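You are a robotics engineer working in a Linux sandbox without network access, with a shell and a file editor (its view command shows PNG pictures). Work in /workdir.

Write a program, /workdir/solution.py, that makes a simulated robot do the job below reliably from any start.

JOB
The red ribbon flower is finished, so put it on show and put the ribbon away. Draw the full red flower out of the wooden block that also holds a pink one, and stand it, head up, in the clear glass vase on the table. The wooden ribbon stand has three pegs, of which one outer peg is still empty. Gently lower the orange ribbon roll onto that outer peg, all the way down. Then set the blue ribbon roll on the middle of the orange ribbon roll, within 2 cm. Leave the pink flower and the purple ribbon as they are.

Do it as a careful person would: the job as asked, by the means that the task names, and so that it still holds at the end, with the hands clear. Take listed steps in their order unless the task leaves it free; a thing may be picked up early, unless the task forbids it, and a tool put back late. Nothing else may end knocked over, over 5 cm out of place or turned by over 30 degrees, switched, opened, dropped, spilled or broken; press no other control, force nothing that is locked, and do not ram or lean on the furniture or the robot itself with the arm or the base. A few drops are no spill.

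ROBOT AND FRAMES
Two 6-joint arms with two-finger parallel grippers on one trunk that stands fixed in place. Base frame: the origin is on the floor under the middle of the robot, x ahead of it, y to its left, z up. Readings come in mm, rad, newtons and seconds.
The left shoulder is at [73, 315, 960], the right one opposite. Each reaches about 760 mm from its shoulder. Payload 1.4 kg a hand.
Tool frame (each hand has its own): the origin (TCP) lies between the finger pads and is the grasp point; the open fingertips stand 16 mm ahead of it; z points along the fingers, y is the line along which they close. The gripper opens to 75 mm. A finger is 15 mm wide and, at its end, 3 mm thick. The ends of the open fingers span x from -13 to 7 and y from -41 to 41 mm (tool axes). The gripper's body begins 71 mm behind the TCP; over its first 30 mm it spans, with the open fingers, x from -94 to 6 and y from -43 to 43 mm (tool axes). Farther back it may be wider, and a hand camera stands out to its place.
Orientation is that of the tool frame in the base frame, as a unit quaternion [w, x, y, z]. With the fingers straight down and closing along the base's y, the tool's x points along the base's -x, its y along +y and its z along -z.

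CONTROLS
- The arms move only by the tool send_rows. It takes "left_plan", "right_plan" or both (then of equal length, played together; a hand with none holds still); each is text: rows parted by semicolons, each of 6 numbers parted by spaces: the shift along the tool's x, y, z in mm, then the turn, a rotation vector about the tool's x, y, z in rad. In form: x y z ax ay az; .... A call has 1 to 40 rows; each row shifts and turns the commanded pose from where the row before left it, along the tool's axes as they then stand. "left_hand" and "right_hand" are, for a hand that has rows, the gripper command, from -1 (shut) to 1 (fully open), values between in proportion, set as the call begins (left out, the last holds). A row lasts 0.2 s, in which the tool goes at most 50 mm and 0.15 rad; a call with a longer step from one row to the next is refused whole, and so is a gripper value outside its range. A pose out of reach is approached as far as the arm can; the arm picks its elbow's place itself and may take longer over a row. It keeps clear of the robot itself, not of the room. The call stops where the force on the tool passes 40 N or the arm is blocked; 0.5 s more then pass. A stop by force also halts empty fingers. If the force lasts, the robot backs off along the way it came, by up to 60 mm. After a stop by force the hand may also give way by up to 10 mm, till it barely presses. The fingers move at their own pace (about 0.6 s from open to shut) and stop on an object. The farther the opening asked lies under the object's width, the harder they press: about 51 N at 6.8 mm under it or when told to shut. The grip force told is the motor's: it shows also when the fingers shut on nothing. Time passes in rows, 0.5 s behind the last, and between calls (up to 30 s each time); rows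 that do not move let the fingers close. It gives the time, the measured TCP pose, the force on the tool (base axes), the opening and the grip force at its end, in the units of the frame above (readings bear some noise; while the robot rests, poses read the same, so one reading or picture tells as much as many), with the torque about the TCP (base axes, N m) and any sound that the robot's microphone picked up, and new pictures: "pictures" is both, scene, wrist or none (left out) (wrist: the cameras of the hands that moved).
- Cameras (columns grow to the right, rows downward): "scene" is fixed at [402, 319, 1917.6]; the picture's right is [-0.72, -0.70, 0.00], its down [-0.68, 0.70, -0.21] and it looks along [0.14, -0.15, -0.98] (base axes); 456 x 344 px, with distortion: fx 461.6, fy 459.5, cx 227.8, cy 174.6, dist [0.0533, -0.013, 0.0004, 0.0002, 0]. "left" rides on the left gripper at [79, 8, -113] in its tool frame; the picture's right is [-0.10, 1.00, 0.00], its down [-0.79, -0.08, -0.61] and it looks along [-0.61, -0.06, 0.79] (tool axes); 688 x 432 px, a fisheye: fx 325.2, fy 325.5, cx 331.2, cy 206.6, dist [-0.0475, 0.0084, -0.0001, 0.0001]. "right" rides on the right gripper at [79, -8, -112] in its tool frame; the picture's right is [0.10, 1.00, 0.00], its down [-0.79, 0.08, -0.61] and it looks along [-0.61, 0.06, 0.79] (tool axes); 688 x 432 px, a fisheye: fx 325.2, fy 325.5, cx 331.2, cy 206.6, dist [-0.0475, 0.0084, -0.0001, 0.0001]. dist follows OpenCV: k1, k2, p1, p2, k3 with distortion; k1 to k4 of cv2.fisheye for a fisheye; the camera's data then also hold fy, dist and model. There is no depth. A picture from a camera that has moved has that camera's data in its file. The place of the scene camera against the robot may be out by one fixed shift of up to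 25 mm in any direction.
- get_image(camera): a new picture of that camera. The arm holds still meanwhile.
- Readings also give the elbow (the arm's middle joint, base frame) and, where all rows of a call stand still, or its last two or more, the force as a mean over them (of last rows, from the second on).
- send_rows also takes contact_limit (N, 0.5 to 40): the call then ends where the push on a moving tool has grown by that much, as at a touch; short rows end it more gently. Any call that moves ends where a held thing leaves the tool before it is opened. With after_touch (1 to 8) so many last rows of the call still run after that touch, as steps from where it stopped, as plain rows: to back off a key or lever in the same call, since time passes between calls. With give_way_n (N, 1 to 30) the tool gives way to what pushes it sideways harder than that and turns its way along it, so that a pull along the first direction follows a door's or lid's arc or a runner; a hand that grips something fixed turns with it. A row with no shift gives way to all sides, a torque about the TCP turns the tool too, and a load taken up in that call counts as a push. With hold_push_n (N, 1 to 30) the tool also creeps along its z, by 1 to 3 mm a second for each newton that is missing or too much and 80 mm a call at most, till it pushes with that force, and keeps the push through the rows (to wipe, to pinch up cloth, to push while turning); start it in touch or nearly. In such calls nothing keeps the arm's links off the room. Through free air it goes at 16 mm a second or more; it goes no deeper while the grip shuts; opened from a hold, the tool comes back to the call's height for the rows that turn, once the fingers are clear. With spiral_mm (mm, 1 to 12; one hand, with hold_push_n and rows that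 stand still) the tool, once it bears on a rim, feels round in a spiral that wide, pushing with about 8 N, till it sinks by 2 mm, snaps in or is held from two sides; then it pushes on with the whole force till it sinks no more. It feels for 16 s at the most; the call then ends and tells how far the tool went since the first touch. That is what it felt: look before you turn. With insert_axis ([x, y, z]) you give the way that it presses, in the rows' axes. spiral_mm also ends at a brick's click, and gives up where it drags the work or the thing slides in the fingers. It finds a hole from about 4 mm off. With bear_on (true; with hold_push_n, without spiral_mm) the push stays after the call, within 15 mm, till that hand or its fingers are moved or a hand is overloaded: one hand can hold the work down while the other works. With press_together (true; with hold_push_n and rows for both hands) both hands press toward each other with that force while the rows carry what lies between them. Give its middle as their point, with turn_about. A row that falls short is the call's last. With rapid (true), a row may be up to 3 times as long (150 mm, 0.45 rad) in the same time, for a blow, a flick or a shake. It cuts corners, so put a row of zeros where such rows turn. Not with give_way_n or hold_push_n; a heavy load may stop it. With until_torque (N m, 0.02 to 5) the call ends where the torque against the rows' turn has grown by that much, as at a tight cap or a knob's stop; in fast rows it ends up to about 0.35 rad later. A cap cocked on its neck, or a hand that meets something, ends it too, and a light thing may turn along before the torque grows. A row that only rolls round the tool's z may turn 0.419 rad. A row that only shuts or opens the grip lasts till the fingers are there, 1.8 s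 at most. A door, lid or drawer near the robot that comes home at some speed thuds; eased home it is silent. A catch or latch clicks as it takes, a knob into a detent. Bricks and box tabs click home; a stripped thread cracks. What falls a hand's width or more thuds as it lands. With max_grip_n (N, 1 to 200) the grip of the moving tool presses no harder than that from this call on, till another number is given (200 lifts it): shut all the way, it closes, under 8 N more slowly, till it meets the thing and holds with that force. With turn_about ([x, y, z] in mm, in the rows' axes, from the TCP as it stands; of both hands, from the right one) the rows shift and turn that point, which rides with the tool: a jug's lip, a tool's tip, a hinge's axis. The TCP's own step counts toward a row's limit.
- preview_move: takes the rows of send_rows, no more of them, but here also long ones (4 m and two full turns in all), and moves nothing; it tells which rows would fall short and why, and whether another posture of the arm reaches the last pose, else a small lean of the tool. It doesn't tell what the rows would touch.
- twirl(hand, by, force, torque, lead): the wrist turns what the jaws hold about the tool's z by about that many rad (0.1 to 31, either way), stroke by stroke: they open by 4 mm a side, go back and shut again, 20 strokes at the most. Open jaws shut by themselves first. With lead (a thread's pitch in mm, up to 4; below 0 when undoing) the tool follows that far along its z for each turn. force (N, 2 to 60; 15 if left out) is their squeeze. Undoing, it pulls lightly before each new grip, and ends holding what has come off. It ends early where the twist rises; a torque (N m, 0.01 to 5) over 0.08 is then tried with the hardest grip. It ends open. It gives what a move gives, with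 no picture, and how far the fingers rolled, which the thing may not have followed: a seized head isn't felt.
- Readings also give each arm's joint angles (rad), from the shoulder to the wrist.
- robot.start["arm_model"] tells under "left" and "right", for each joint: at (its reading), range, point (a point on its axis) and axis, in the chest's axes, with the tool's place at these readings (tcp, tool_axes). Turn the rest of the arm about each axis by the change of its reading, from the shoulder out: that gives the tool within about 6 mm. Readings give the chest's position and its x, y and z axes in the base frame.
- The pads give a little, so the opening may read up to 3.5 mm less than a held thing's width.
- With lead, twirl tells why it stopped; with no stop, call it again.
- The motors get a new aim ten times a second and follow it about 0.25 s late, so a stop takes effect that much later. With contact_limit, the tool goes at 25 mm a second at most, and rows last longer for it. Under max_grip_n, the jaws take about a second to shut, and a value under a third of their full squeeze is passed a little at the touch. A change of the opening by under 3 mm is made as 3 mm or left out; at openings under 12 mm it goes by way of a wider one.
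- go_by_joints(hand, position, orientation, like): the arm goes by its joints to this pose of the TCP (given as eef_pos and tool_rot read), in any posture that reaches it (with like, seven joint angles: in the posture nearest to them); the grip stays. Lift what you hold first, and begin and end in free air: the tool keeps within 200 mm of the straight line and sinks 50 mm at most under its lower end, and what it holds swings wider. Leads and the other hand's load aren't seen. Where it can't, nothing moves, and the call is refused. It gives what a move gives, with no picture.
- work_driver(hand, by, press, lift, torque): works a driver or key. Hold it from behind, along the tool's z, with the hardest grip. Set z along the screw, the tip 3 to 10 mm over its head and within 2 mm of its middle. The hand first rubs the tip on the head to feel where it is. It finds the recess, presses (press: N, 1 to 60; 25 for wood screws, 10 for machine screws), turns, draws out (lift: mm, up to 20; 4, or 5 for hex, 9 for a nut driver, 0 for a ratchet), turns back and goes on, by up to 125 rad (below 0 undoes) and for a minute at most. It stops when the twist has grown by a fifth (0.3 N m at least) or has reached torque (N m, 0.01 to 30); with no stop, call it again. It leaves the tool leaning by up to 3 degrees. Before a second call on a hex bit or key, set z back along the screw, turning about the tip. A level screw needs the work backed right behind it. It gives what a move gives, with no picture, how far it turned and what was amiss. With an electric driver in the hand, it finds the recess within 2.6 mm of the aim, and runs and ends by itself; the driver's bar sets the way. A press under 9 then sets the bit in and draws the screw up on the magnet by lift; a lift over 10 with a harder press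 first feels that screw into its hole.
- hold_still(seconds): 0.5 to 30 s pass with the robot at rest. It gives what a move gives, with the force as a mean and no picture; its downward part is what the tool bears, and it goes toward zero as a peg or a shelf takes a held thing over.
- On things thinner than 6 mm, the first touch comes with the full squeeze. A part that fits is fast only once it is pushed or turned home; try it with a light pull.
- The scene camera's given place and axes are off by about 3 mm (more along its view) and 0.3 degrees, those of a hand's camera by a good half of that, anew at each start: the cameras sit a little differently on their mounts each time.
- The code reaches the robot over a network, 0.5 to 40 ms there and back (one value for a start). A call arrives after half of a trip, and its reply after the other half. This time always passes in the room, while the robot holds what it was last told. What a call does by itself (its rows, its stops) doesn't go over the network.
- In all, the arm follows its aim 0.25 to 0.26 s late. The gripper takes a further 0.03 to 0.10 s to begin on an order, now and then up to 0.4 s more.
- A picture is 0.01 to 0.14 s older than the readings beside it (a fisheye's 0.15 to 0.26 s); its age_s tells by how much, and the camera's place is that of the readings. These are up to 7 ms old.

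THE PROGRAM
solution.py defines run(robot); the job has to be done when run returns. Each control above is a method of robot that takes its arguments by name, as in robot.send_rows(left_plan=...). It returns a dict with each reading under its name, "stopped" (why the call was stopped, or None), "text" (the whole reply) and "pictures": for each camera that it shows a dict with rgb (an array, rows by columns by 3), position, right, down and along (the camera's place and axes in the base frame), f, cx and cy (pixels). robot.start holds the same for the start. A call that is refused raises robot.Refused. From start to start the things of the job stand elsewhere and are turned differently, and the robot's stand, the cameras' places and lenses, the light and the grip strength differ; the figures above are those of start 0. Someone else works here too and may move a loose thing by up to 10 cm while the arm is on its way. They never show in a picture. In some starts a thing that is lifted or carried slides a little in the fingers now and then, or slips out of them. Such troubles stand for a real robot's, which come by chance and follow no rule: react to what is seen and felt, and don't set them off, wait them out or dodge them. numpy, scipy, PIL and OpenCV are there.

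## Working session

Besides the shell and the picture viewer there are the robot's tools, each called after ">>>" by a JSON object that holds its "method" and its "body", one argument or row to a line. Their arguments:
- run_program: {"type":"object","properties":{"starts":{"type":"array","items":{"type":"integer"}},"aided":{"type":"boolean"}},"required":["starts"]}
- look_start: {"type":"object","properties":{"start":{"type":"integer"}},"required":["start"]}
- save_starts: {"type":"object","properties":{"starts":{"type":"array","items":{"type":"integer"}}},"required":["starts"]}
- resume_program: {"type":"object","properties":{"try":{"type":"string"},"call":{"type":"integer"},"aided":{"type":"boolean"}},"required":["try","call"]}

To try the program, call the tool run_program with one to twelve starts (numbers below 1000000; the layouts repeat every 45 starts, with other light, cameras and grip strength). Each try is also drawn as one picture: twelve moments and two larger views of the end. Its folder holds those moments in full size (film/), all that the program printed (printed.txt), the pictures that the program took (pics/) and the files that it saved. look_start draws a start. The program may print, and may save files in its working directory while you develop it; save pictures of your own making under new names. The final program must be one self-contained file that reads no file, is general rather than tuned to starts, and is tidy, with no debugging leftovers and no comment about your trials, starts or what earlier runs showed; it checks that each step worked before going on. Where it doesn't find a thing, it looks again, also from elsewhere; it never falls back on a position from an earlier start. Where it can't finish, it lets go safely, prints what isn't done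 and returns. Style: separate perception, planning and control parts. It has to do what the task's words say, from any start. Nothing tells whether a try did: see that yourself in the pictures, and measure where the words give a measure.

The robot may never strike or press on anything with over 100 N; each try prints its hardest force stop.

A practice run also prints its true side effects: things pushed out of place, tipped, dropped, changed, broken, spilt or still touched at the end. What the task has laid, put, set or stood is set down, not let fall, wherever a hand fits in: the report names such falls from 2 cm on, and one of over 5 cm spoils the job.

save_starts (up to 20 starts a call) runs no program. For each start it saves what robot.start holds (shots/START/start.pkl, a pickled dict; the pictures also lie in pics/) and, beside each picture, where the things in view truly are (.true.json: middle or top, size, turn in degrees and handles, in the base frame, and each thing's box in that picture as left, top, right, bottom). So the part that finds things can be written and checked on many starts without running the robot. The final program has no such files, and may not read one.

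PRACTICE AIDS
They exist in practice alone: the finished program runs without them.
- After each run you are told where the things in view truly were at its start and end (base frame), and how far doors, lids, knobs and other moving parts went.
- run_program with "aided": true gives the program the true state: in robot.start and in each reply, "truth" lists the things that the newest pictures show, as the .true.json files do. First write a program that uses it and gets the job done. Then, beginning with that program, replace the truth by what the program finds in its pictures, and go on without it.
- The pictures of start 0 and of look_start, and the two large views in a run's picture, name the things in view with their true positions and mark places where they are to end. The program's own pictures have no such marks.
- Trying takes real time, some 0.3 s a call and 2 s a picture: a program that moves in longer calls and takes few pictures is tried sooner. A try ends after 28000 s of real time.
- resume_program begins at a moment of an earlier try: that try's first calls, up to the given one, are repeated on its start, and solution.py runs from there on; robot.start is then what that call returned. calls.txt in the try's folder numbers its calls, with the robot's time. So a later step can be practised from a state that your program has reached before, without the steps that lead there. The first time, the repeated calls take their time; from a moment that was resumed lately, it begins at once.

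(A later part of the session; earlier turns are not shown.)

```bash
cd /workdir; cat src/00_head.py src/10_view.py src/12_search.py
```

```text
"""Stand the red flower in the vase, then thread the orange and the blue roll on the free outer peg.

Lengths are in mm and poses in the robot's base frame.  Four parts follow:
perception (pictures to poses), planning (poses to paths that keep clear),
control (paths to rows) and the job, which checks each step before the next.
"""
from collections import namedtuple
from functools import cached_property, partial
from itertools import combinations, product

import cv2
import numpy as np
from scipy.ndimage import map_coordinates
from scipy.spatial.transform import Rotation

# The sizes of the things of the job.
TABLE_Z = 760.0
STAND_HALF = np.array([129.6, 42.2])
STAND_HEIGHT = 16.2
BEVEL = 3.0
PEG_PITCH = 85.0
PEG_RADIUS = 3.75
PEG_TOP = 94.7
BLOCK_HALF = np.array([110.0, 40.0])
BLOCK_HEIGHT = 50.0
HOLE_PITCH = 75.0
ROLL_HEIGHT = 25.0
HOLE_RADIUS = 5.8
VASE_RADIUS, VASE_BORE = 36.2, 34.5
VASE_HEIGHT = 130.0
FOOT_HEIGHT = 11.0
STEM_LENGTH = 168.0
HEAD_RADIUS = 45.0
HEAD_HEIGHT = 50.0
# The middle of the head of a flower that leans in the vase: how far aside, and how high.
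LEANING_HEAD = (64.0, 180.0)

# A roll's radius and height; the arc in degrees that its loose end covers, and how far that stands off at last;
# the mix of R, G and B in which its ribbon is darkest; and its core's outline as a Fourier series.
Roll = namedtuple("Roll", "radius height end_arc end_gap mix core")
ROLLS = {
    "orange": Roll(radius=26.55, height=24.5, end_arc=140, end_gap=8.5, mix=(-0.3, 1, 0),
                   core=[(21.5, 0), (1.07, -1.2), (0.69, 2.8), (0.37, -0.4), (0.19, 2.4), (0.15, -1.6)]),
    "blue": Roll(radius=28.3, height=24.2, end_arc=70, end_gap=3.5, mix=(1, 0, -0.3),
                 core=[(20.5, 0), (0.21, 1.7)]),
}

UP = np.array([0.0, 0.0, 1.0])

# A place and a rotation matrix; for a path, each is a stack of them.
Pose = namedtuple("Pose", "at axes")


class Trouble(Exception):
    """A step cannot be finished."""


def unit(vector):
    return vector / np.linalg.norm(vector, axis=-1, keepdims=True)


def turn(vector):
    """The rotation matrix of a rotation vector."""
    return Rotation.from_rotvec(vector).as_matrix()


def turn_vector(matrix):
    return Rotation.from_matrix(matrix).as_rotvec()


def relative(pose, frame):
    """The pose as it lies in this frame."""
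    return Pose((pose.at - frame.at) @ frame.axes, frame.axes.T @ pose.axes)


def carried(pose, frame):
    """The pose that is given in this frame."""
    return Pose(frame.at + frame.axes @ pose.at, frame.axes @ pose.axes)


def heading(angle):
    """Level unit vectors at these angles from the x axis."""
    return np.stack([np.cos(angle), np.sin(angle), np.zeros_like(angle)], -1)


def at_height(point, z):
    return np.array([point[0], point[1], z], float)


def position(place):
    """Of a place that is a pose or a mere point."""
    return place.at if isinstance(place, Pose) else place


def shifted(place, by):
    return Pose(place.at + by, place.axes) if isinstance(place, Pose) else place + by


def on_table(pose):
    """The pose set upright on the table."""
    return Pose(at_height(pose.at, TABLE_Z), turn(UP * np.arctan2(*pose.axes[1::-1, 0])))


def level_distance(a, b):
    return float(np.hypot(a[0] - b[0], a[1] - b[1]))


def peg_foot(stand, place=-1):
    """The places along the stand are -1 for the free outer peg, 0 for the middle one and 1 for the purple roll's."""
    return stand.at + stand.axes @ [place * PEG_PITCH, 0, STAND_HEIGHT]


# ----------------------------------------------------------------------------
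# Perception: cameras and colours
# ----------------------------------------------------------------------------

# Hue and its half width in degrees, then the saturations at which a colour sets in and is full.
COLOURS = {
    "red": (2, 22, 0.35, 0.65),
    "orange": (3, 24, 0.20, 0.45),
    "blue": (215, 25, 0.20, 0.45),
    "purple": (280, 32, 0.20, 0.45),
    "pink": (335, 20, 0.15, 0.30),
    "wood": (33, 18, 0.14, 0.28),
}


def ramp(value, low, high):
    return np.clip((value - low) / (high - low), 0, 1)


class View:
    """A picture, white-balanced, with its camera."""

    def __init__(self, picture):
        left, _, right = np.linalg.svd(np.column_stack([picture[k] for k in ("right", "down", "along")]))
        self.axes = left @ right
        self.origin = np.array(picture["position"], float)
        self.focal = np.array([picture["f"], picture.get("fy", picture["f"])])
        self.centre = np.array([picture["cx"], picture["cy"]])
        self.dist = np.array(picture["dist"], float)
        self.fisheye = picture["model"] == "fisheye"
        self.rgb = self._balanced(picture["rgb"].astype(np.float32))
        self._images = {}

    @staticmethod
    def _balanced(rgb):
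        pixels = rgb[::3, ::3].reshape(-1, 3)
        bright = pixels[pixels.mean(1) > np.percentile(pixels.mean(1), 55)]
        grey = np.median(bright, 0)
        for _ in range(2):
            ratio = bright / grey
            plain = np.ptp(ratio, axis=1) < 0.12 * ratio.max(1)
            if plain.any():
                grey = np.median(bright[plain], 0)
        return (rgb / np.maximum(grey, 1) * 0.7).astype(np.float32)

    @cached_property
    def hsv(self):
        return cv2.cvtColor(cv2.GaussianBlur(self.rgb, (0, 0), 0.6), cv2.COLOR_RGB2HSV)

    @cached_property
    def grey(self):
        return self.rgb.mean(2)

    def mixed(self, mix):
        """The weighted sum of the red, green and blue channels."""
        if mix not in self._images:
            self._images[mix] = self.rgb @ np.float32(mix)
        return self._images[mix]

    def colour(self, name):
        """How much each pixel has this colour, from 0 to 1."""
        if name not in self._images:
            hue, saturation, value = self.hsv.transpose(2, 0, 1)
            if name == "white":
                share = ramp(saturation, 0.45, 0.2) * ramp(value, 0.2, 0.35)
            else:
                middle, width, faint, full = COLOURS[name]
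                off = np.abs((hue - middle + 180) % 360 - 180)
                share = ramp(off, width, 0.6 * width) * ramp(saturation, faint, full) * ramp(value, 0.06, 0.14)
            self._images[name] = share.astype(np.float32)
        return self._images[name]

    def project(self, points):
        local = (points - self.origin) @ self.axes
        across = np.maximum(np.hypot(local[..., 0], local[..., 1]), 1e-9)
        if self.fisheye:
            angle = np.arctan2(across, local[..., 2])
            radius = angle * np.polyval(np.r_[self.dist[::-1], 1], angle ** 2)
        else:
            slope = np.minimum(across / np.maximum(local[..., 2], 1e-6), 1.5)
            radius = slope * np.polyval([self.dist[1], self.dist[0], 1], slope ** 2)
        return local[..., :2] * (radius / across)[..., None] * self.focal + self.centre

    def inside(self, pixels, margin=2):
        rows, columns = self.rgb.shape[:2]
        good = np.all((pixels >= margin) & (pixels <= np.array([columns, rows]) - 1 - margin), -1)
        if self.fisheye:
            good &= np.linalg.norm((pixels - self.centre) / self.focal, axis=-1) < 1.03
        return good

    def sample(self, image, points, outside=0.0):
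        """The values of an image where these points in space appear."""
        pixels = self.project(points)
        return np.where(self.inside(pixels), read_pixels(image, pixels), outside)


def read_pixels(image, pixels):
    return map_coordinates(image, [pixels[..., 1], pixels[..., 0]], order=1, mode="nearest")


# ----------------------------------------------------------------------------
# Perception: finding things on level planes
# ----------------------------------------------------------------------------

# The middle and the half sides of the patch that is searched, and the side of its cells.
WORKSPACE = (np.array([560.0, 40.0]), np.array([340.0, 620.0]))
CELL = 2.0


class Plane:
    """A level patch at some height, onto which a view's images are laid."""

    def __init__(self, view, height, near=None, span=None):
        middle, half = WORKSPACE if near is None else (near[:2], (span, span))
        x, y = (np.arange(m - h, m + h, CELL) for m, h in zip(middle, half))
        self.points = np.stack([*np.meshgrid(x, y, indexing="ij"), np.full((len(x), len(y)), TABLE_Z + height)], -1)
        self.pixels = view.project(self.points)
        self.seen = view.inside(self.pixels).astype(np.float32)

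    def lay(self, image):
        return read_pixels(image, self.pixels) * self.seen

    def within(self, point, distance):
        return np.hypot(*(self.points[..., :2] - point[:2]).transpose(2, 0, 1)) < distance

    def best(self, score):
        """The point of the highest score, on the table, and that score."""
        cell = np.unravel_index(np.argmax(score), score.shape)
        return at_height(self.points[cell], TABLE_Z), float(score[cell])


def ring_mean(image, inner, outer):
    """For each cell of a plane, the image's mean between these distances from it."""
    steps = np.arange(-int(outer / CELL) - 1, int(outer / CELL) + 2) * CELL
    radius = np.hypot(*np.meshgrid(steps, steps))
    ring = (radius >= inner) & (radius <= outer)
    return cv2.filter2D(image, -1, (ring / ring.sum()).astype(np.float32), borderType=cv2.BORDER_CONSTANT)


def find_roll(view, name, height=ROLL_HEIGHT, near=None, span=None):
    """Where a ring of this colour lies round a white core, or None."""
    plane = Plane(view, height, near, span)
    colour, white = plane.lay(view.colour(name)), plane.lay(view.colour("white"))
    ring = np.minimum(ring_mean(colour, 21, 28), 0.6) / 0.6
    core = ring_mean(white, 8, 17) * (1 - ring_mean(colour, 0, 17))
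    grey = plane.lay(view.grey)
    hole = ramp(1 - ring_mean(grey, 0, 4) / np.maximum(ring_mean(grey, 9, 16), 0.1), 0.03, 0.3)
    at, score = plane.best(ring * core ** 2 * hole * (1 - ring_mean(colour, 40, 48)))
    return at if score > 0.25 else None


def find_head(view, name, near=None, span=None):
    """The place on the table under a flower's head of this colour, or None."""
    plane = Plane(view, FOOT_HEIGHT + STEM_LENGTH + HEAD_HEIGHT / 2, near, span)
    colour = plane.lay(view.colour(name))
    at, score = plane.best(ring_mean(colour, 8, 38) - 0.5 * ring_mean(colour, 50, 62))
    return at if score > 0.3 else None


def find_head_over_vase(view, vase):
    """The place on the table under the head of a red flower that leans in the vase, or None."""
    heads = vase + heading(np.linspace(0, 2 * np.pi, 24, endpoint=False)) * LEANING_HEAD[0] + UP * LEANING_HEAD[1]
    ball = np.array(list(product((-14, 0, 14), repeat=3)))
    scores = view.sample(view.colour("red"), heads[:, None] + ball).mean(1)
    return at_height(heads[np.argmax(scores)], TABLE_Z) if scores.max() > 0.4 else None


def find_board(view, image, outline, half, height, near, span):
    """The pose of the board, with its middle within span of near, that the image fills best, or None."""
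    plane = Plane(view, height, near, span + half[0] + 30)
    filled = plane.lay(image)
    layers = np.dstack([filled, plane.seen - filled, plane.within(near, span)]).astype(np.float32)
    middle = (np.array(filled.shape[::-1]) - 1) / 2
    inner, outer = (tuple(np.int32(size[::-1] / CELL) * 2 + 1) for size in (half, half + 18))
    found = []
    for degrees in range(0, 180, 3):
        spin = cv2.getRotationMatrix2D(tuple(middle), degrees, 1)
        spun = cv2.warpAffine(layers, spin, filled.shape[::-1], flags=cv2.INTER_LINEAR | cv2.WARP_INVERSE_MAP)
        under, round_it = (cv2.boxFilter(spun, -1, size, normalize=False) for size in (inner, outer))
        border = (round_it - under)[..., 0] / (np.prod(outer) - np.prod(inner))
        score = (under[..., 0] - 0.3 * under[..., 1]) / np.prod(inner) - 0.5 * border - (spun[..., 2] < 0.5)
        _, best, _, cell = cv2.minMaxLoc(score)
        found.append((best, degrees, spin @ [*cell, 1]))
    score, degrees, cell = max(found, key=lambda each: each[0])
    if score < 0.25:
        return None
    guess = Pose(at_height(plane.points[0, 0, :2] + cell[::-1] * CELL, TABLE_Z), turn(UP * np.radians(degrees)))
    fit = fit_outline(view, guess, outline, (4, 3, 2.5), free_play(5, 0.003, 0.05))
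    return Pose(guess.at, on_table(fit).axes)


def find_vase(view, near=None, span=None):
    """Where the thin dark ring of the vase's rim shows, or None."""
    plane = Plane(view, VASE_HEIGHT, near, span)
    if not plane.seen[1:].any():
        return None
    cell_pixels = np.median(np.linalg.norm(np.diff(plane.pixels, axis=0), axis=-1)[plane.seen[1:] > 0])
    grey = plane.lay(cv2.GaussianBlur(view.grey, (0, 0), max(0.5 * cell_pixels, 0.3)))
    plain = plane.lay(view.colour("white"))

    def beyond(image, offset):
        move = np.float32([[1, 0, -offset[1] / CELL], [0, 1, -offset[0] / CELL]])
        return cv2.warpAffine(image, move, image.shape[::-1])

    score, ways = 0, heading(np.linspace(0, 2 * np.pi, 32, endpoint=False))
    for way in ways:
        beside = np.minimum(beyond(grey, way * (VASE_RADIUS - 5)), beyond(grey, way * (VASE_RADIUS + 5)))
        darker = 1 - beyond(grey, way * VASE_RADIUS) / np.maximum(beside, 0.1)
        score = score + ramp(darker, 0, 0.15) * beyond(plain, way * (VASE_RADIUS - 6))
    at, score = plane.best(score / len(ways))
    return at if score > 0.45 else None


def find_stand(view, purple):
    """The stand under the purple roll; its x axis points from the free outer peg to that roll."""
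    roll = view.project(purple + UP * (STAND_HEIGHT + ROLL_HEIGHT / 2))
    rim = view.project(purple + UP * (STAND_HEIGHT + ROLL_HEIGHT / 2) + view.axes[:, 0] * 32)
    wood = cv2.circle(view.colour("wood").copy(), np.int32(roll), int(np.linalg.norm(rim - roll)), 1, -1)
    stand = find_board(view, wood, stand_outline, STAND_HALF, STAND_HEIGHT / 2, purple, PEG_PITCH + 20)
    if stand is not None and stand.axes[:, 0] @ (purple - stand.at) < 0:
        stand = Pose(stand.at, turn(UP * np.pi) @ stand.axes)
    return stand


def survey(view):
    """All things of the job as the scene camera shows them; those not seen are left out."""
    found = {name: find_roll(view, name) for name in ("orange", "blue")}
    found["vase"], found["pink"] = find_vase(view), find_head(view, "pink")
    found["purple"] = find_roll(view, "purple", STAND_HEIGHT + ROLL_HEIGHT)
    if found["purple"] is not None:
        found["stand"] = find_stand(view, found["purple"])
    if found["pink"] is not None:
        heads = cv2.dilate(np.maximum(view.colour("pink"), view.colour("red")), np.ones((3, 3)))
        wood = np.maximum(view.colour("wood"), 0.3 * heads)
        block = find_board(view, wood, block_outline, BLOCK_HALF, BLOCK_HEIGHT / 2, found["pink"], BLOCK_HALF[0])
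        found["block"] = block
        if block is not None:
            found["red"] = find_head(view, "red", 2 * block.at - found["pink"], 130)
    return {name: place for name, place in found.items() if place is not None}
```

```bash
cd /workdir; cat src/14_outline.py
```

```text
# ----------------------------------------------------------------------------
# Perception: fitting outlines in the hand's pictures
# ----------------------------------------------------------------------------

# Points of an edge in a thing's own frame, with the edge's direction and the way from its dark
# side to its light side; the mix of R, G and B that shows it, the dark side's colour, and how far
# in mm the real edge may stray from this ideal one.
Edge = namedtuple("Edge", "points along outward mix colour stray")
GREY, WOOD_ON_GREY, DARK_WOOD = (0.3, 0.4, 0.3), (-0.9, 0, 1), (-0.3, 0, 1)
# A thing's outline is a function that gives its edges for an eye at some place in the thing's frame.
Fit = namedtuple("Fit", "at axes support")


def straight_edge(start, end, outward, count, *looks):
    points = start + np.linspace(0.05, 0.95, count)[:, None] * (end - start)
    return Edge(points, np.tile(unit(end - start), (count, 1)), np.tile(outward, (count, 1)), *looks)


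def round_edge(middle, radius, angles, outward, *looks):
    ways = heading(angles)
    return Edge(middle + ways * np.reshape(radius, (-1, 1)), np.cross(UP, ways), ways * outward, *looks)


def cylinder_edges(eye, foot, radius, height, counts, *looks):
    """The outline of an upright cylinder as seen from the eye: both sides, the top and the bottom."""
    towards = np.arctan2(*(eye - foot)[1::-1])
    graze = np.arccos(min(radius / max(level_distance(eye, foot), 1e-6), 1))
    edges = [straight_edge(foot + way * radius, foot + way * radius + UP * height, way, counts[0], *looks)
             for way in heading(towards + np.array([-graze, graze]))]
    spread = (np.arange(counts[1]) + 0.5) / counts[1] * 1.8 - 0.9
    for z, far_side in ((height, eye[2] > foot[2] + height), (0, eye[2] < foot[2])):
        angles = towards + (np.pi + spread * (np.pi - graze) if far_side else spread * graze)
        arc = round_edge(foot + UP * z, radius, angles, 1, *looks)
        edges.append(arc._replace(outward=arc.outward + UP * (1 if z else -1)))
    return edges


def box_edges(eye, half, height, *looks):
    """The four rounded edges that outline a box which is seen from above."""
    edges = []
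    for axis in (0, 1):
        for side in (-1, 1):
            way, along = np.eye(3)[axis] * side, np.eye(3)[1 - axis] * half[1 - axis]
            facing = eye @ way > half[axis]
            middle = way * (half[axis] - BEVEL) + UP * (BEVEL if facing else height - BEVEL)
            outward = unit(np.cross(along, middle - eye))
            outward *= np.sign(outward @ (way + UP * (-1 if facing else 1)))
            middle = middle + BEVEL * outward
            edges.append(straight_edge(middle - along, middle + along, outward, int(half[1 - axis] / 2), *looks))
    return edges


def block_outline(eye):
    edges = box_edges(eye, BLOCK_HALF, BLOCK_HEIGHT, WOOD_ON_GREY, "wood", 0.2)
    corners = np.array([[x, y, 0] for x in (-1, 1) for y in (-1, 1)]) * np.r_[BLOCK_HALF - BEVEL, 0]
    left = unit(np.cross(UP, -eye))
    for way in (left, -left):
        corner = max(corners, key=lambda each: unit((each - eye) * [1, 1, 0]) @ way) + BEVEL * way
        edges.append(straight_edge(corner, corner + UP * BLOCK_HEIGHT, way, 15, WOOD_ON_GREY, "wood", 0.2))
    return edges


def rim_outline(_eye):
    """Both sides of the dark line that the vase's rim makes."""
    angles = np.linspace(0, 2 * np.pi, 60, endpoint=False)
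    return [round_edge(UP * VASE_HEIGHT, VASE_RADIUS + way, angles, way, GREY, None, 0.3) for way in (-1, 1)]


def stand_outline(eye, rolls_on_peg=0):
    edges = box_edges(eye, STAND_HALF, STAND_HEIGHT, WOOD_ON_GREY, "wood", 0.15)
    for place, rolls in ((-1, rolls_on_peg), (0, 0), (1, 1)):
        foot = np.array([place * PEG_PITCH, 0, STAND_HEIGHT + rolls * ROLL_HEIGHT])
        *sides, top, bottom = cylinder_edges(eye, foot, PEG_RADIUS, PEG_TOP - foot[2], (22, 3),
                                             DARK_WOOD, "wood", 0.1)
        edges += sides + [top._replace(mix=WOOD_ON_GREY)] + ([] if rolls else [bottom])
    return edges


def top_in_sight(eye):
    """Whether a roll's top shows to an eye at this place in the roll's frame."""
    return unit(eye - UP * ROLL_HEIGHT)[2] > 0.075


def roll_outline(eye, name, lifted):
    """The roll's frame lies in the middle of its underside.  Once it is lifted, its outer winding sags."""
    roll = ROLLS[name]
    edges = []
    for edge in cylinder_edges(eye, np.zeros(3), roll.radius, roll.height, (12, 30), roll.mix, name, 0.15):
        ways = unit(edge.points * [1, 1, 0])
        angles = np.degrees(np.arctan2(ways[:, 1], ways[:, 0]))
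        bulge = np.interp(angles, (0, roll.end_arc), (0.7, roll.end_gap), left=0, right=0)
        stray = np.where(bulge > 0, 1.5, 0.5) if lifted else edge.stray
        edges.append(edge._replace(points=edge.points + ways * bulge[:, None], stray=stray + 0.4 * bulge))
    if top_in_sight(eye):
        top, angles = UP * roll.height, np.linspace(0, 2 * np.pi, 48, endpoint=False)
        radius = sum(size * np.cos(k * angles + phase) for k, (size, phase) in enumerate(roll.core))
        core = round_edge(top, radius, angles, -1, roll.mix, None, 0.1)
        edges.append(core._replace(along=unit(np.roll(core.points, -1, 0) - np.roll(core.points, 1, 0))))
        edges.append(round_edge(top, HOLE_RADIUS, angles[::2], 1, GREY, None, 0.1))
    return edges


def trace_edge(view, pose, edge, reach):
    """For each point of the edge: its pixel as found, the normal there, whether it is found and whether in view."""
    points = pose.at + edge.points @ pose.axes.T
    pixels = view.project(points)
    along = unit(view.project(points + 0.2 * edge.along @ pose.axes.T) - pixels + 1e-9)
    normal = along[:, ::-1] * [1, -1]
    outward = view.project(points + 0.2 * edge.outward @ pose.axes.T) - pixels
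    normal *= np.sign((normal * outward).sum(1))[:, None]
    steps = np.arange(-reach - 2, reach + 2.01, 0.25 if reach < 4 else 0.5)
    line = pixels[:, None] + steps[:, None] * normal[:, None]
    values = sum(read_pixels(view.mixed(edge.mix), line + k * along[:, None]) for k in (-1, 0, 1)) / 3
    gap = int(round(1 / (steps[1] - steps[0])))
    rise = slope = values[:, 3 * gap:-gap] - values[:, gap:-3 * gap]
    offsets = steps[2 * gap:-2 * gap]
    if edge.colour:
        colour = read_pixels(view.colour(edge.colour), line)
        rise = rise * colour[:, :-4 * gap] * (1 - 0.5 * colour[:, 4 * gap:])
    best = np.argmax(rise * np.exp(-0.5 * (offsets / reach) ** 2), 1)
    close = np.abs(offsets - offsets[best][:, None]) < 2
    weights = np.maximum(slope - 0.6 * np.where(close, slope, 0).max(1)[:, None], 0) * close
    shift = weights @ offsets / np.maximum(weights.sum(1), 1e-9)
    visible = view.inside(pixels, 4)
    found = visible & (rise[np.arange(len(best)), best] > 0.02) & (np.abs(shift) < reach - 0.3)
    return pixels + normal * shift[:, None], normal, found, visible


def free_play(shift, lean, spin):
    """How far a guessed pose may be out: in mm, in its lean and in its turn about the upright."""
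    return np.diag([shift, shift, shift, lean, lean, spin])


def roll_play(view, guess, shift, lean):
    """A roll that is seen edge-on tells neither how far away it is nor how it leans that way."""
    play = free_play(shift, lean, 0.1)
    if not top_in_sight((view.origin - guess.at) @ guess.axes):
        sight = unit(at_height(guess.at - view.origin, 0))
        for part, way in ((slice(0, 3), sight), (slice(3, 6), np.cross(UP, sight))):
            play[part] -= np.outer(way, way) @ play[part]
    return play


def fit_outline(view, guess, outline, reaches, play):
    """Move a thing from its guessed pose till its outline lies on the picture's edges.

    The support is the share of the outline that does, and nil if the thing would lean far beyond its play.
    """
    pose, state = Pose(guess.at, guess.axes), np.zeros(6)

    def moved(shares):
        by = play @ shares
        return Pose(guess.at + by[:3], turn(by[3:]) @ guess.axes)

    for reach in reaches:
        edges = outline((view.origin - pose.at) @ pose.axes)
        traces = [trace_edge(view, pose, edge, reach) for edge in edges]
        targets, normals, found, visible = (np.concatenate(part) for part in zip(*traces))
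        points = np.concatenate([edge.points for edge in edges])
        stray = np.concatenate([np.zeros(len(edge.points)) + edge.stray for edge in edges])
        stray = np.hypot(0.2, stray * view.focal[0] / np.linalg.norm(pose.at - view.origin))

        def misses(shares):
            at, axes = moved(shares)
            return ((view.project(at + points @ axes.T) - targets) * normals).sum(1)

        for width in (reach / 2, reach / 4, reach / 8, reach / 8):
            miss = misses(state)
            slopes = np.stack([misses(state + step) - miss for step in np.eye(6) * 1e-3], 1) * 1e3
            weights = found / (stray ** 2 + (miss / np.maximum(width / stray, 1)) ** 2) / 4
            normal_matrix = slopes.T @ (slopes * weights[:, None]) + np.eye(6)
            state = state - np.linalg.solve(normal_matrix, slopes.T @ (weights * miss) + state)
        pose = moved(state)
    agree = found & (np.abs(misses(state)) < np.minimum(2 * stray, 2))
    return Fit(*pose, agree.sum() / max(visible.sum(), 60) * (np.linalg.norm(state[3:5]) < 5.5))


def best_fit(view, guesses, outline, reaches, play):
    """The fit from the guess that does best, made good from there."""
    best = max((fit_outline(view, guess, outline, reaches, play) for guess in guesses), key=lambda fit: fit.support)
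    return fit_outline(view, best, outline, (3, 2.5, 2.5), play) if best.support else best


def fit_roll(view, name, guess, turns):
    """The pose of a roll that lies; which way its loose end points is tried at these turns from the guess."""
    guesses = [Pose(guess.at, guess.axes @ turn(UP * by)) for by in turns]
    outline = partial(roll_outline, name=name, lifted=False)
    return best_fit(view, guesses, outline, (12, 7, 4, 3), roll_play(view, guess, 7, 0.04))


def fit_held_roll(view, name, guess, pinch):
    """The pose of a roll in the fingers; it may have slid down or swung about the line of their pinch."""
    outline, play = partial(roll_outline, name=name, lifted=True), roll_play(view, guess, 3, 0.06)
    fit = fit_outline(view, guess, outline, (4, 3, 2.5, 2.5), play)
    if fit.support > 0.62:
        return fit
    middle, guesses = guess.axes[:, 2] * 0.75 * ROLL_HEIGHT, []
    turns = (0, -0.27, 0.27) if top_in_sight((view.origin - guess.at) @ guess.axes) else (0,)
    for down, swing, spin in product((0, 6, 12), turns, turns):
        swung = turn(pinch * swing)
        guesses.append(Pose(guess.at + middle - swung @ middle - UP * down, swung @ guess.axes @ turn(UP * spin)))
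    slid = best_fit(view, guesses, outline, (10, 6, 4, 3), play)
    return slid if slid.support > fit.support + 0.12 else fit


def fit_near(view, guess, outline, spread):
    """The pose of an upright thing that may lie so many mm from the guess."""
    shifts = [np.zeros(3), *(heading(np.arange(6) * np.pi / 3) * spread)][:7 if spread else 1]
    guesses = [Pose(guess.at + shift, guess.axes) for shift in shifts]
    return best_fit(view, guesses, outline, (24, 16, 10, 6, 4, 2.5), free_play(12, 0.04, 0.08))


def purple_is_in_place(view, stand):
    """The pegs look alike, so a fit may be out by a whole peg; the purple roll tells, if it is in the picture."""
    ring = heading(np.linspace(0, 2 * np.pi, 12, endpoint=False)) * 22 + UP * ROLL_HEIGHT / 2
    on_middle_peg = view.sample(view.colour("purple"), peg_foot(stand, 0) + ring)
    on_last_peg = view.sample(view.colour("purple"), peg_foot(stand, 1) + ring, outside=0.5)
    return on_last_peg.mean() > on_middle_peg.mean() + 0.15


def find_stem(view, low, high, span):
    """The two points, each moved sideways by up to span onto a thin dark line; None if there is no such line."""
    aside, offsets = unit(np.cross(high - low, low - view.origin)), np.arange(-span, span, 0.25)
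    shares = np.linspace(0, 1, 50)[:, None]
    strip = (low + shares * (high - low))[:, None] + offsets[:, None] * aside
    left, middle, right = (view.sample(view.grey, strip + by * aside) for by in (-3, 0, 3))
    seen = (left > 0) & (right > 0)
    dark = seen * ramp(1 - middle / np.maximum(np.minimum(left, right), 0.05), 0, 0.9)
    ends = np.stack(np.meshgrid(*[np.arange(len(offsets))] * 2), -1).reshape(-1, 2)
    cells = np.rint(ends[:, 0] + shares * (ends[:, 1] - ends[:, 0])).astype(int)
    score = np.take_along_axis(dark, cells, 1).sum(0) / max(seen.any(1).sum(), 15)
    if score.max() < 0.3:
        return None
    moves = offsets[ends[score > 0.95 * score.max()]].mean(0)
    return low + moves[0] * aside, high + moves[1] * aside


def find_glass(view, rim):
    """The middle of the vase's rim near this guess, from close by and below it; None if the vase is not there."""
    grey = np.log(cv2.GaussianBlur(view.grey, (0, 0), 0.9) + 0.1)
    across, down = (np.abs(cv2.Sobel(grey, -1, *order)) / 8 for order in ((1, 0), (0, 1)))
    upright, level = (cv2.blur(cv2.dilate(ramp(a - 0.5 * b, 0.003, 0.015), np.ones((3, 3))), (3, 3))
                      for a, b in ((across, down), (down, across)))
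    towards = np.arctan2(*(view.origin - rim)[1::-1])
    graze = np.arccos(VASE_BORE / level_distance(view.origin, rim))
    lines = [(level, heading(towards + np.linspace(-0.85, 0.85, 16) * graze) * VASE_BORE, 4 * UP),
             (level, -heading(towards + np.linspace(-1.2, 1.2, 16)) * VASE_BORE, -4 * UP)]
    lines += [(upright, way * VASE_BORE - np.linspace(2, 36, 10)[:, None] * UP, 4 * way)
              for way in heading(towards + np.array([-graze, graze]))]
    ahead = -heading(towards)
    shifts = np.array(list(product(np.arange(-14, 15, 2), np.arange(-18, 19, 1.5), np.arange(-15, 16, 1.5))))
    middles, scores = rim + shifts @ [ahead, np.cross(UP, ahead), UP], 0
    for lean in (-0.06, 0, 0.06):
        shares = []
        for image, points, beside in lines:
            at = middles[:, None] + points @ turn(ahead * lean).T
            shares.append((view.sample(image, at) - 0.4 * view.sample(image, at + beside)).mean(1))
        scores = np.maximum(scores, (np.mean(shares, 0) + np.sort(shares, 0)[1]) / 2)
    return middles[np.argmax(scores)] if scores.max() > 0.6 else None
```

```bash
cd /workdir; cat src/20_plan.py src/22_tasks.py
```

```text
# ----------------------------------------------------------------------------
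# Planning: the arms' reach, the room round them, and paths
# ----------------------------------------------------------------------------

# The arm's six joints are yaw, shoulder, elbow, and the wrist's pitch, swing and roll.
SHOULDERS = {"left": np.array([60.0, 300.0, 960.0]), "right": np.array([60.0, -300.0, 960.0])}
SHOULDER_AHEAD, UPPER_ARM, FOREARM, FOREARM_BEND, WRIST_LINK = 20.0, 264.0, 252.2, 0.240, 74.0
# How far the wrist's pitch joint gets from the shoulder, and how much of that an offset of the elbow takes away.
LONGEST_SPAN, SPAN_PER_RAD = 509.0, 43.0
WRIST_IN_TOOL = np.array([-44.0, 0.0, -166.4])
JOINT_LOW = np.array([-1.9, -0.9, -1.53, -1.53, -1.53, -2.05])
JOINT_HIGH = np.array([1.9, 2.05, 1.2, 1.53, 1.53, 2.05])
HOME_ANGLES = np.radians([0, 26.7, 3.3, 59.7, 0, 0])
FULL_OPENING = 75.0
# The room that the robot keeps for its trunk: up to this x and this z, in two steps.
TRUNK_STEPS = ((172.0, 862.0), (115.0, 960.0))

# Balls that fill the gripper: x, y, z in the tool's frame and the radius.  A finger's y counts from its pad.
FINGER_BALLS = np.array([[-2, 2, 6, 10], [-11, 5, -20, 18], [-14, 11, -52, 20],
                         [-45, 10, -55, 20], [-76, 10, -64, 20]], float)
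HAND_BALLS = np.array([[-44, 0, -88, 50], [-44, 0, -135, 31], [-44, 0, -166, 34],
                       [10, 0, -115, 16], [45, 0, -115, 16], [79, 0, -115, 23]], float)
NO_LOAD = np.zeros((0, 4))

# The offsets tell how far the true angles of the six joints lie from those that the motors read.
Arm = namedtuple("Arm", "shoulder offsets")
# An upright prism: a rectangle with its corners rounded by radius, between two heights over the table.
Prism = namedtuple("Prism", "pose half radius low high")


def tool_axes(azimuth, tilt):
    """The tool with its fingers closing level, leaning by tilt from straight down towards the azimuth."""
    ahead = heading(azimuth)
    z, y = np.sin(tilt) * ahead - np.cos(tilt) * UP, np.cross(UP, ahead)
    return np.stack([np.cross(y, z), y, z], -1)


def bearing(arm, point):
    return np.arctan2(*(point - arm.shoulder)[1::-1])


def obstacles(things, without=()):
    """The prisms that the things take up."""
    def post(at, radius, low, high):
        return Prism(Pose(at, np.eye(3)), np.zeros(2), radius, low, high)

    prisms, head = [], FOOT_HEIGHT + STEM_LENGTH
    for name, place in things.items():
        if name in without:
            continue
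        if name == "stand":
            prisms.append(Prism(place, STAND_HALF, 0, 0, STAND_HEIGHT))
            prisms += [post(peg_foot(place, k), PEG_RADIUS, 0, PEG_TOP) for k in (0, 1)]
            prisms += [] if "peg" in without else [post(peg_foot(place), PEG_RADIUS, 0, PEG_TOP)]
        elif name == "block":
            prisms.append(Prism(place, BLOCK_HALF, 0, 0, BLOCK_HEIGHT))
        elif name == "vase":
            prisms.append(post(place, VASE_RADIUS + 2, 0, VASE_HEIGHT))
        elif name in ("red", "pink"):
            prisms += [post(place, 5, 0, head), post(place, 0.7 * HEAD_RADIUS, head, head + HEAD_HEIGHT),
                       post(place, HEAD_RADIUS, head + 0.4 * HEAD_HEIGHT, head + HEAD_HEIGHT)]
        else:
            prisms.append(post(place, 33, 0, ROLL_HEIGHT + (STAND_HEIGHT if name == "purple" else 0)))
    return prisms


def solve_arm(arm, poses):
    """For each pose: the joint angles, the elbow, the wrist's pitch joint, and how far the arm could still stretch."""
    wrist = poses.at + poses.axes @ WRIST_IN_TOOL - arm.shoulder
    yaw = np.arctan2(wrist[:, 1], wrist[:, 0])
    out = heading(yaw)
    x, y, z = (np.einsum("nij,nj->ni", np.stack([out, np.cross(UP, out), out * 0 + UP], 1), poses.axes[..., k])
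               for k in range(3))
    pitch = np.arctan2(-z[:, 2], z[:, 0])
    ahead = np.hypot(wrist[:, 0], wrist[:, 1]) - SHOULDER_AHEAD - WRIST_LINK * np.cos(pitch)
    rise = wrist[:, 2] + WRIST_LINK * np.sin(pitch)
    span = np.hypot(ahead, rise)

    def corner(a, b, opposite):
        return np.arccos(np.clip((a * a + b * b - opposite * opposite) / (2 * a * b), -1, 1))

    shoulder = np.pi / 2 - np.arctan2(rise, ahead) - corner(UPPER_ARM, span, FOREARM)
    elbow = np.pi / 2 + FOREARM_BEND - corner(UPPER_ARM, FOREARM, span)
    angles = np.column_stack([yaw, shoulder, elbow, pitch - shoulder - elbow, np.arcsin(np.clip(z[:, 1], -1, 1)),
                              np.arctan2(x[:, 1], y[:, 1])])

    def in_room(ahead, rise):
        return arm.shoulder + out * (SHOULDER_AHEAD + ahead)[:, None] + UP * rise[:, None]

    return (angles, in_room(UPPER_ARM * np.sin(shoulder), UPPER_ARM * np.cos(shoulder)), in_room(ahead, rise),
            LONGEST_SPAN - span - SPAN_PER_RAD * arm.offsets[2])


def tool_pose(arm, angles):
    """The tool's pose at these joint angles."""
    yaw, shoulder, elbow, wrist, swing, roll = angles
    slopes = np.array([0, shoulder - np.pi / 2, shoulder + elbow - FOREARM_BEND, shoulder + elbow + wrist])
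    links = np.array([SHOULDER_AHEAD, UPPER_ARM, FOREARM, WRIST_LINK])
    axes = turn(UP * yaw) @ Rotation.from_euler("YZX", [slopes[3], swing, roll]).as_matrix() @ tool_axes(0.0, np.pi / 2)
    return Pose(arm.shoulder + heading(yaw) * (links @ np.cos(slopes)) - UP * (links @ np.sin(slopes))
                - axes @ WRIST_IN_TOOL, axes)


def offset_arm(side, offsets):
    """The arm whose joints are out by these angles.  It is set up so that its tool's place is right at home."""
    plain = Arm(SHOULDERS[side], np.zeros(6))
    shift = tool_pose(plain, HOME_ANGLES).at - tool_pose(plain, HOME_ANGLES + offsets).at
    return Arm(plain.shoulder + shift, offsets)


def same_readings(pose, arm, other):
    """Where the other arm's tool is when its motors read as those of this arm do at this pose."""
    angles = solve_arm(arm, Pose(pose.at[None], pose.axes[None]))[0][0]
    return carried(relative(pose, tool_pose(arm, angles)), tool_pose(other, angles - arm.offsets + other.offsets))


def within_reach(arm, poses):
    """The poses, with the tool laid a little flatter where the arm could not stretch so far otherwise."""
    right = unit(np.cross(poses.at - arm.shoulder, UP))
    for _ in range(3):
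        short = np.clip(1.5 - solve_arm(arm, poses)[3], 0, 8)
        poses = Pose(poses.at, turn(right * short[:, None] / 200) @ poses.axes)
    return poses


def room(arm, poses, prisms, opening=FULL_OPENING, load=NO_LOAD):
    """For each pose: the least gap between the arm and the things, and the leeway that its joints have left, in mm."""
    angles, elbow, wrist, stretch = solve_arm(arm, poses)
    to_ends = np.minimum(angles - arm.offsets - JOINT_LOW, JOINT_HIGH - angles + arm.offsets).min(1)
    to_wrist_lock = JOINT_HIGH[4] - np.abs(angles[:, 4])
    leeway = np.min([to_ends * 200, to_wrist_lock * 200, stretch * 1.5], 0)
    fingers = FINGER_BALLS + [0, opening / 2, 0, 0]
    balls = np.vstack([fingers, fingers * [1, -1, 1, 1], load, HAND_BALLS])
    centres = poses.at[:, None] + balls[:, :3] @ poses.axes.transpose(0, 2, 1)
    forearm = wrist[:, None] + np.linspace(0, 0.6, 5)[:, None] * (elbow - wrist)[:, None]
    centres = np.hstack([centres, (centres[:, -4:-3] + wrist[:, None]) / 2, forearm])
    radii = np.r_[balls[:, 3], [34, 35, 31, 31, 31, 31]]
    may_go_low = 22.0 * (np.arange(len(radii)) < len(balls) - len(HAND_BALLS))
    gaps = centres[..., 2] - radii - TABLE_Z + may_go_low
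    for front, top in TRUNK_STEPS:
        trunk = np.hypot(np.maximum(centres[..., 0] - front, 0), np.maximum(centres[..., 2] - top, 0)) - radii
        gaps[:, :len(balls)] = np.minimum(gaps, trunk)[:, :len(balls)]
    for pose, half, radius, low, high in prisms:
        aside = np.linalg.norm(np.maximum(np.abs((centres - pose.at) @ pose.axes[:, :2]) - half, 0), axis=-1) - radius
        above = np.abs(centres[..., 2] - TABLE_Z - (low + high) / 2) - (high - low) / 2
        outside = np.hypot(np.maximum(aside, 0), np.maximum(above, 0)) + np.minimum(np.maximum(aside, above), 0)
        gaps = np.minimum(gaps, outside - radii + may_go_low * (high <= STAND_HEIGHT))
    return gaps.min(1), leeway


def station(point, azimuth, tilt, back=0.0, up=0.0, swerve=0.0):
    """The tool's pose so far back from the point and above it; with a swerve, it comes in on a curve."""
    return Pose(point - heading(azimuth - 2 * swerve) * back + UP * up, tool_axes(azimuth + swerve, tilt))


def best_azimuth(arm, point, tilt, stations, prisms, opening=FULL_OPENING, load=NO_LOAD, dislike=None):
    """The merit and the azimuth from which the tool has most room at all these stations: back, up and swerve."""
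    direct = bearing(arm, point)
    azimuths = direct + np.radians(np.arange(-111, 112, 3))
    rooms = [room(arm, station(point, azimuths, tilt, *each), prisms, opening, load) for each in stations]
    least = np.min(rooms, (0, 1))
    merit = 30 * np.tanh(least / 30) + np.minimum(least, 0) - 2 * (azimuths - direct) ** 2
    if dislike is not None:
        merit -= dislike(azimuths)
    return merit.max(), azimuths[np.argmax(merit)]


def spaced(poses_at, step):
    """A path, without its first pose, cut into pieces no longer than step."""
    at, axes = poses_at(np.linspace(0, 1, 9)[:, None])
    shifts = np.linalg.norm(np.diff(at, axis=0), axis=1)
    turns = np.linalg.norm(turn_vector(axes[:-1].transpose(0, 2, 1) @ axes[1:]), axis=1)
    count = int(8 * max(shifts.max() / step, turns.max() / (0.0025 * step + 0.02))) + 1
    return poses_at(np.arange(1, count + 1)[:, None] / count)


def straight(start, goal, step):
    by = turn_vector(start.axes.T @ goal.axes)
    return spaced(lambda share: Pose(start.at + (goal.at - start.at) * share, start.axes @ turn(by * share)), step)


def joined(paths):
    return Pose(*(np.concatenate(part) for part in zip(*paths)))


def split(path):
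    return [Pose(*pose) for pose in zip(*path)]


def to_polar(arm, pose):
    """The wrist's bearing, distance from the shoulder and height, and the tool's axes against the arm's plane."""
    wrist = pose.at + pose.axes @ WRIST_IN_TOOL
    yaw = bearing(arm, wrist)
    return np.array([yaw, level_distance(wrist, arm.shoulder), wrist[2]]), turn(-UP * yaw) @ pose.axes


def from_polar(arm, wrist, axes):
    axes = turn(UP * wrist[..., :1]) @ axes
    at = at_height(arm.shoulder, 0) + heading(wrist[..., 0]) * wrist[..., 1:2] + UP * wrist[..., 2:]
    return Pose(at - axes @ WRIST_IN_TOOL, axes)


def sweep(arm, start, goal, step):
    """The path on which the wrist describes an arc about the shoulder."""
    (first, first_axes), (last, last_axes) = to_polar(arm, start), to_polar(arm, goal)
    by = turn_vector(first_axes.T @ last_axes)
    return spaced(lambda share: from_polar(arm, first + (last - first) * share, first_axes @ turn(by * share)), step)


def first_safe(options):
    """The first option whose risk, which it begins with, is nil; else the one with the least."""
    best = (np.inf,)
    for option in options:
        if option[0] < best[0]:
            best = option
        if best[0] == 0:
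            break
    return best


def route(arm, start, goal, prisms, step, opening=FULL_OPENING, load=NO_LOAD):
    """The lowest path from start to goal that keeps well clear of the things: up, across and down.

    If the wrist cannot turn the short way round, it is straightened half way across.
    """
    ends = Pose(np.array([start.at, goal.at]), np.array([start.axes, goal.axes]))
    end_gaps, end_leeway = room(arm, ends, prisms, opening, load)
    if end_gaps[1] < -15:
        raise Trouble("there is no room for the arm where it is to go")

    def risk(a, b):
        path = sweep(arm, a, b, 12)
        gaps, leeway = room(arm, path, prisms, opening, load)
        wanted = np.minimum((end_gaps - 2 + 0.25 * np.linalg.norm(path.at[:, None] - ends.at, axis=-1)).min(1), 35)
        return max(0, (wanted - gaps - 2 * np.minimum(gaps - min(end_gaps.min(), 3), 0)).max(),
                   3 * (min(end_leeway.min() - 2, 8) - leeway.min()))

    def above(end, z):
        if z <= end.at[2]:
            return 0, end
        wrist, axes = to_polar(arm, end)
        vias = (from_polar(arm, wrist + [yaw, out, z - end.at[2] - 150 * tip], turn([0, -tip, 0]) @ axes)
                for tip, out, yaw in product((0, 0.35, 0.7), (0, -30, 30, -60, -110, -160), (0, -0.15, 0.15)))
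        return first_safe((risk(end, via), via) for via in vias)

    def across(z, straightened):
        (going_up, first), (coming_down, last) = above(start, z), above(goal, z)
        half_way = from_polar(arm, (to_polar(arm, first)[0] + to_polar(arm, last)[0]) / 2, tool_axes(0.0, 1.2))
        vias = [first, half_way, last] if straightened else [first, last]
        return max(going_up, *map(risk, vias, vias[1:]), coming_down), [start, *vias, goal]

    for straightened in (False, True):
        least, stops = first_safe(across(z, straightened) for z in (0, *range(850, 1201, 50)))
        if least <= 45:
            return joined(sweep(arm, a, b, step) for a, b in zip(stops, stops[1:]) if a is not b)
    raise Trouble("there is no free way for the arm")


# ----------------------------------------------------------------------------
# Planning: how to take and to bring each thing
# ----------------------------------------------------------------------------

# The stem is taken so far above its foot and so far ahead of the TCP, where the fingers stay clear of the petals.
STEM_GRIP, STEM_AHEAD, STEM_OPENING = 123.0, 3.0, 50.0
STEM_APPROACH = 75.0
STEM_DRAW = 60.0
VASE_LEAN = np.radians(11)
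VASE_AHEAD, VASE_HOVER, VASE_RETREAT = 4.0, STEM_GRIP + 30, 45.0
# A roll is taken near the fingertips, where the camera sees its top: so far above its underside and behind its axis.
ROLL_GRIP, ROLL_AHEAD = 25.5, 6.0
HOVER = 24.0
# A thing that is looked at lies so far from the tool's z, between the fingers and the camera's own axis.
CAMERA_IN_TOOL = np.array([79.0, 0.0, -112.5])
LOOK_ABOVE_TOOL = np.radians(18)

Plan = namedtuple("Plan", "merit azimuth tilt swerve", defaults=(0.0,))


def flower_load():
    """Balls that fill the flower in the fingers, in the tool's frame."""
    head = STEM_LENGTH - STEM_GRIP + HEAD_HEIGHT / 2
    stem = [[down, 0, STEM_AHEAD, 12] for down in np.linspace(20, STEM_GRIP - 10, 5)]
    return np.array(stem + [[-head, 0, STEM_AHEAD, HEAD_RADIUS]])


def roll_load(tilt):
    """Balls that fill a roll in the fingers, in the tool's frame."""
    ring = heading(np.linspace(0, 2 * np.pi, 8, endpoint=False)) * 20 + [ROLL_AHEAD, 0, ROLL_HEIGHT / 2 - ROLL_GRIP]
    return np.column_stack([ring @ tool_axes(0.0, tilt), np.full(len(ring), 14)])


def shut_fingertips(name):
    """Balls that fill the fingertips when they hold this roll, in the tool's frame."""
    return np.array([[-2, side * (ROLLS[name].radius + 2), 6, 8] for side in (-1, 1)])


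def plan_look(arm, target, distance, dips, azimuth, prisms, load=NO_LOAD):
    """A pose near this azimuth from which the camera looks down at the target; farther off where room is short."""
    options = []
    for (rank, dip), farther in product(enumerate(np.radians(dips)), (0, 35)):
        tilt = np.pi / 2 - dip - LOOK_ABOVE_TOOL
        camera = tool_axes(0.0, tilt) @ CAMERA_IN_TOOL
        back, up = (distance + farther) * np.array([np.cos(dip), np.sin(dip)]) + [camera[0], -camera[2]]
        merit, best = best_azimuth(arm, target, tilt, [(back, up)], prisms, load=load,
                                   dislike=lambda azimuths: 8 * (azimuths - azimuth) ** 2)
        options.append((merit - 2 * rank - farther / 8, station(target, best, tilt, back, up)))
    merit, pose = max(options, key=lambda option: option[0])
    if merit < -15:
        raise Trouble("the hand's camera cannot be brought into place")
    return pose


def plan_stem_grip(arm, things):
    point, prisms, plans = things["red"] + UP * (FOOT_HEIGHT + STEM_GRIP), obstacles(things, ["red"]), []
    for tilt, swerve in product(np.radians([93, 90, 87]), np.radians([0, -10, 10])):
        stations = [(STEM_APPROACH * share + STEM_AHEAD, 0, swerve * share) for share in (1, 0.5, 0)]
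        merit, azimuth = best_azimuth(arm, point, tilt, stations + [(STEM_AHEAD, STEM_DRAW)], prisms, STEM_OPENING)
        plans.append(Plan(merit - 15 * abs(swerve) + 50 * (tilt - np.pi / 2), azimuth, tilt, swerve))
    return max(plans)


def plan_vase_entry(arm, tilt, things):
    """The flower will lean away from the hand, which should be away from the pink flower too."""
    def crowding(azimuths):
        heads = things["vase"] + heading(azimuths) * 70
        return 0.5 * np.maximum(2 * HEAD_RADIUS + 20 - np.linalg.norm(heads - things["pink"], axis=1), 0)

    stations = [(-VASE_AHEAD, up) for up in (VASE_HOVER, VASE_HOVER / 2, 0)] + [(VASE_RETREAT, 18)]
    prisms = obstacles(things, ["red", "vase"])
    point = things["vase"] + UP * VASE_HEIGHT
    return Plan(*best_azimuth(arm, point, tilt, stations, prisms, STEM_OPENING, dislike=crowding), tilt)


def plan_flower(arms, things, favourite=None):
    """The side whose arm has most room both at the block and at the vase; the favourite if it is nearly as good."""
    merits = {}
    for side, arm in arms.items():
        grip = plan_stem_grip(arm, things)
        merits[side] = min(grip.merit, plan_vase_entry(arm, grip.tilt - VASE_LEAN, things).merit)
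    side = max(merits, key=lambda side: merits[side] + 5 * (side == favourite))
    if merits[side] < -20:
        raise Trouble("neither arm reaches both the flower and the vase")
    return side


def plan_roll_grip(arm, tilt, name, things, roll=None, barred=()):
    """If the roll's pose is known, no finger should come down on its loose end, nor from near a barred azimuth."""
    def dislike(azimuths):
        if roll is None:
            return 0
        fingers = np.degrees(azimuths + np.pi / 2 - np.arctan2(*roll.axes[1::-1, 0])) % 180
        on_loose_end = np.interp(fingers, (0, kind.end_arc + 10, kind.end_arc + 28), (0, 1.2 * kind.end_gap, 0))
        return on_loose_end + sum(40 * np.exp(-((azimuths - each) / 0.4) ** 2) for each in barred)

    kind, point, prisms = ROLLS[name], things[name] + UP * ROLL_GRIP, obstacles(things, [name])
    stations = [(ROLL_AHEAD, 0), (ROLL_AHEAD, 25), (ROLL_AHEAD + 12, 50)]
    merit, azimuth = best_azimuth(arm, point, tilt, stations, prisms, load=shut_fingertips(name), dislike=dislike)
    if roll is not None:
        grip = station(point, np.array([azimuth]), tilt, ROLL_AHEAD)
        if room(arm, grip, prisms, 2 * kind.radius)[0][0] < -6:
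            raise Trouble(f"there is no room for the fingers round the {name} roll")
    return Plan(merit, azimuth, tilt)


def plan_threading(arm, tilt, name, things):
    """The other pegs should be in the camera's sight, and not behind the roll."""
    foot, row = peg_foot(things["stand"]), things["stand"].axes[:, 0]
    point = foot + UP * (ROLL_GRIP + (ROLL_HEIGHT if name == "blue" else 0))
    top = TABLE_Z + PEG_TOP + ROLL_GRIP + HOVER / 2 - point[2]
    stations = [(ROLL_AHEAD, top), (ROLL_AHEAD, top / 2), (ROLL_AHEAD, 0), (ROLL_AHEAD + 35, 30)]
    return Plan(*best_azimuth(arm, point, tilt, stations, obstacles(things, [name, "peg", "orange"]),
                              dislike=lambda azimuths: 12 * (heading(azimuths) @ row - 0.35) ** 2), tilt)


def plan_roll(arms, name, things):
    """The side and the tilt for a roll; the less tilt, the better the camera sees its hole."""
    options = []
    for (side, arm), degrees in product(arms.items(), [*range(32, 44, 2), *range(44, 58)]):
        tilt = np.radians(degrees)
        merit = min(plan_roll_grip(arm, tilt, name, things).merit, plan_threading(arm, tilt, name, things).merit)
        options.append((merit - np.interp(degrees, (32, 42, 46, 58), (0, 3, 8, 62)), merit, side, tilt))
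    _, merit, side, tilt = max(options)
    if merit < -30:
        raise Trouble(f"neither arm reaches both the {name} roll and the peg")
    return side, tilt


def plan_lay_down(arm, things):
    """The tool's pose that lays the flower on the roomiest of the spots between the things."""
    places, tilt = [position(place) for place in things.values()], np.radians(12)
    spots = [at_height(a + (b - a) * share, TABLE_Z + 32) for a, b in combinations(places, 2) for share in (0.35, 0.65)]
    stations, prisms = [(0, 0), (0, 50)], obstacles(things)
    options = [(best_azimuth(arm, spot, tilt, stations, prisms, load=flower_load()), spot) for spot in spots]
    (_, azimuth), spot = max(options, key=lambda option: option[0])
    return station(spot, azimuth, tilt)
```

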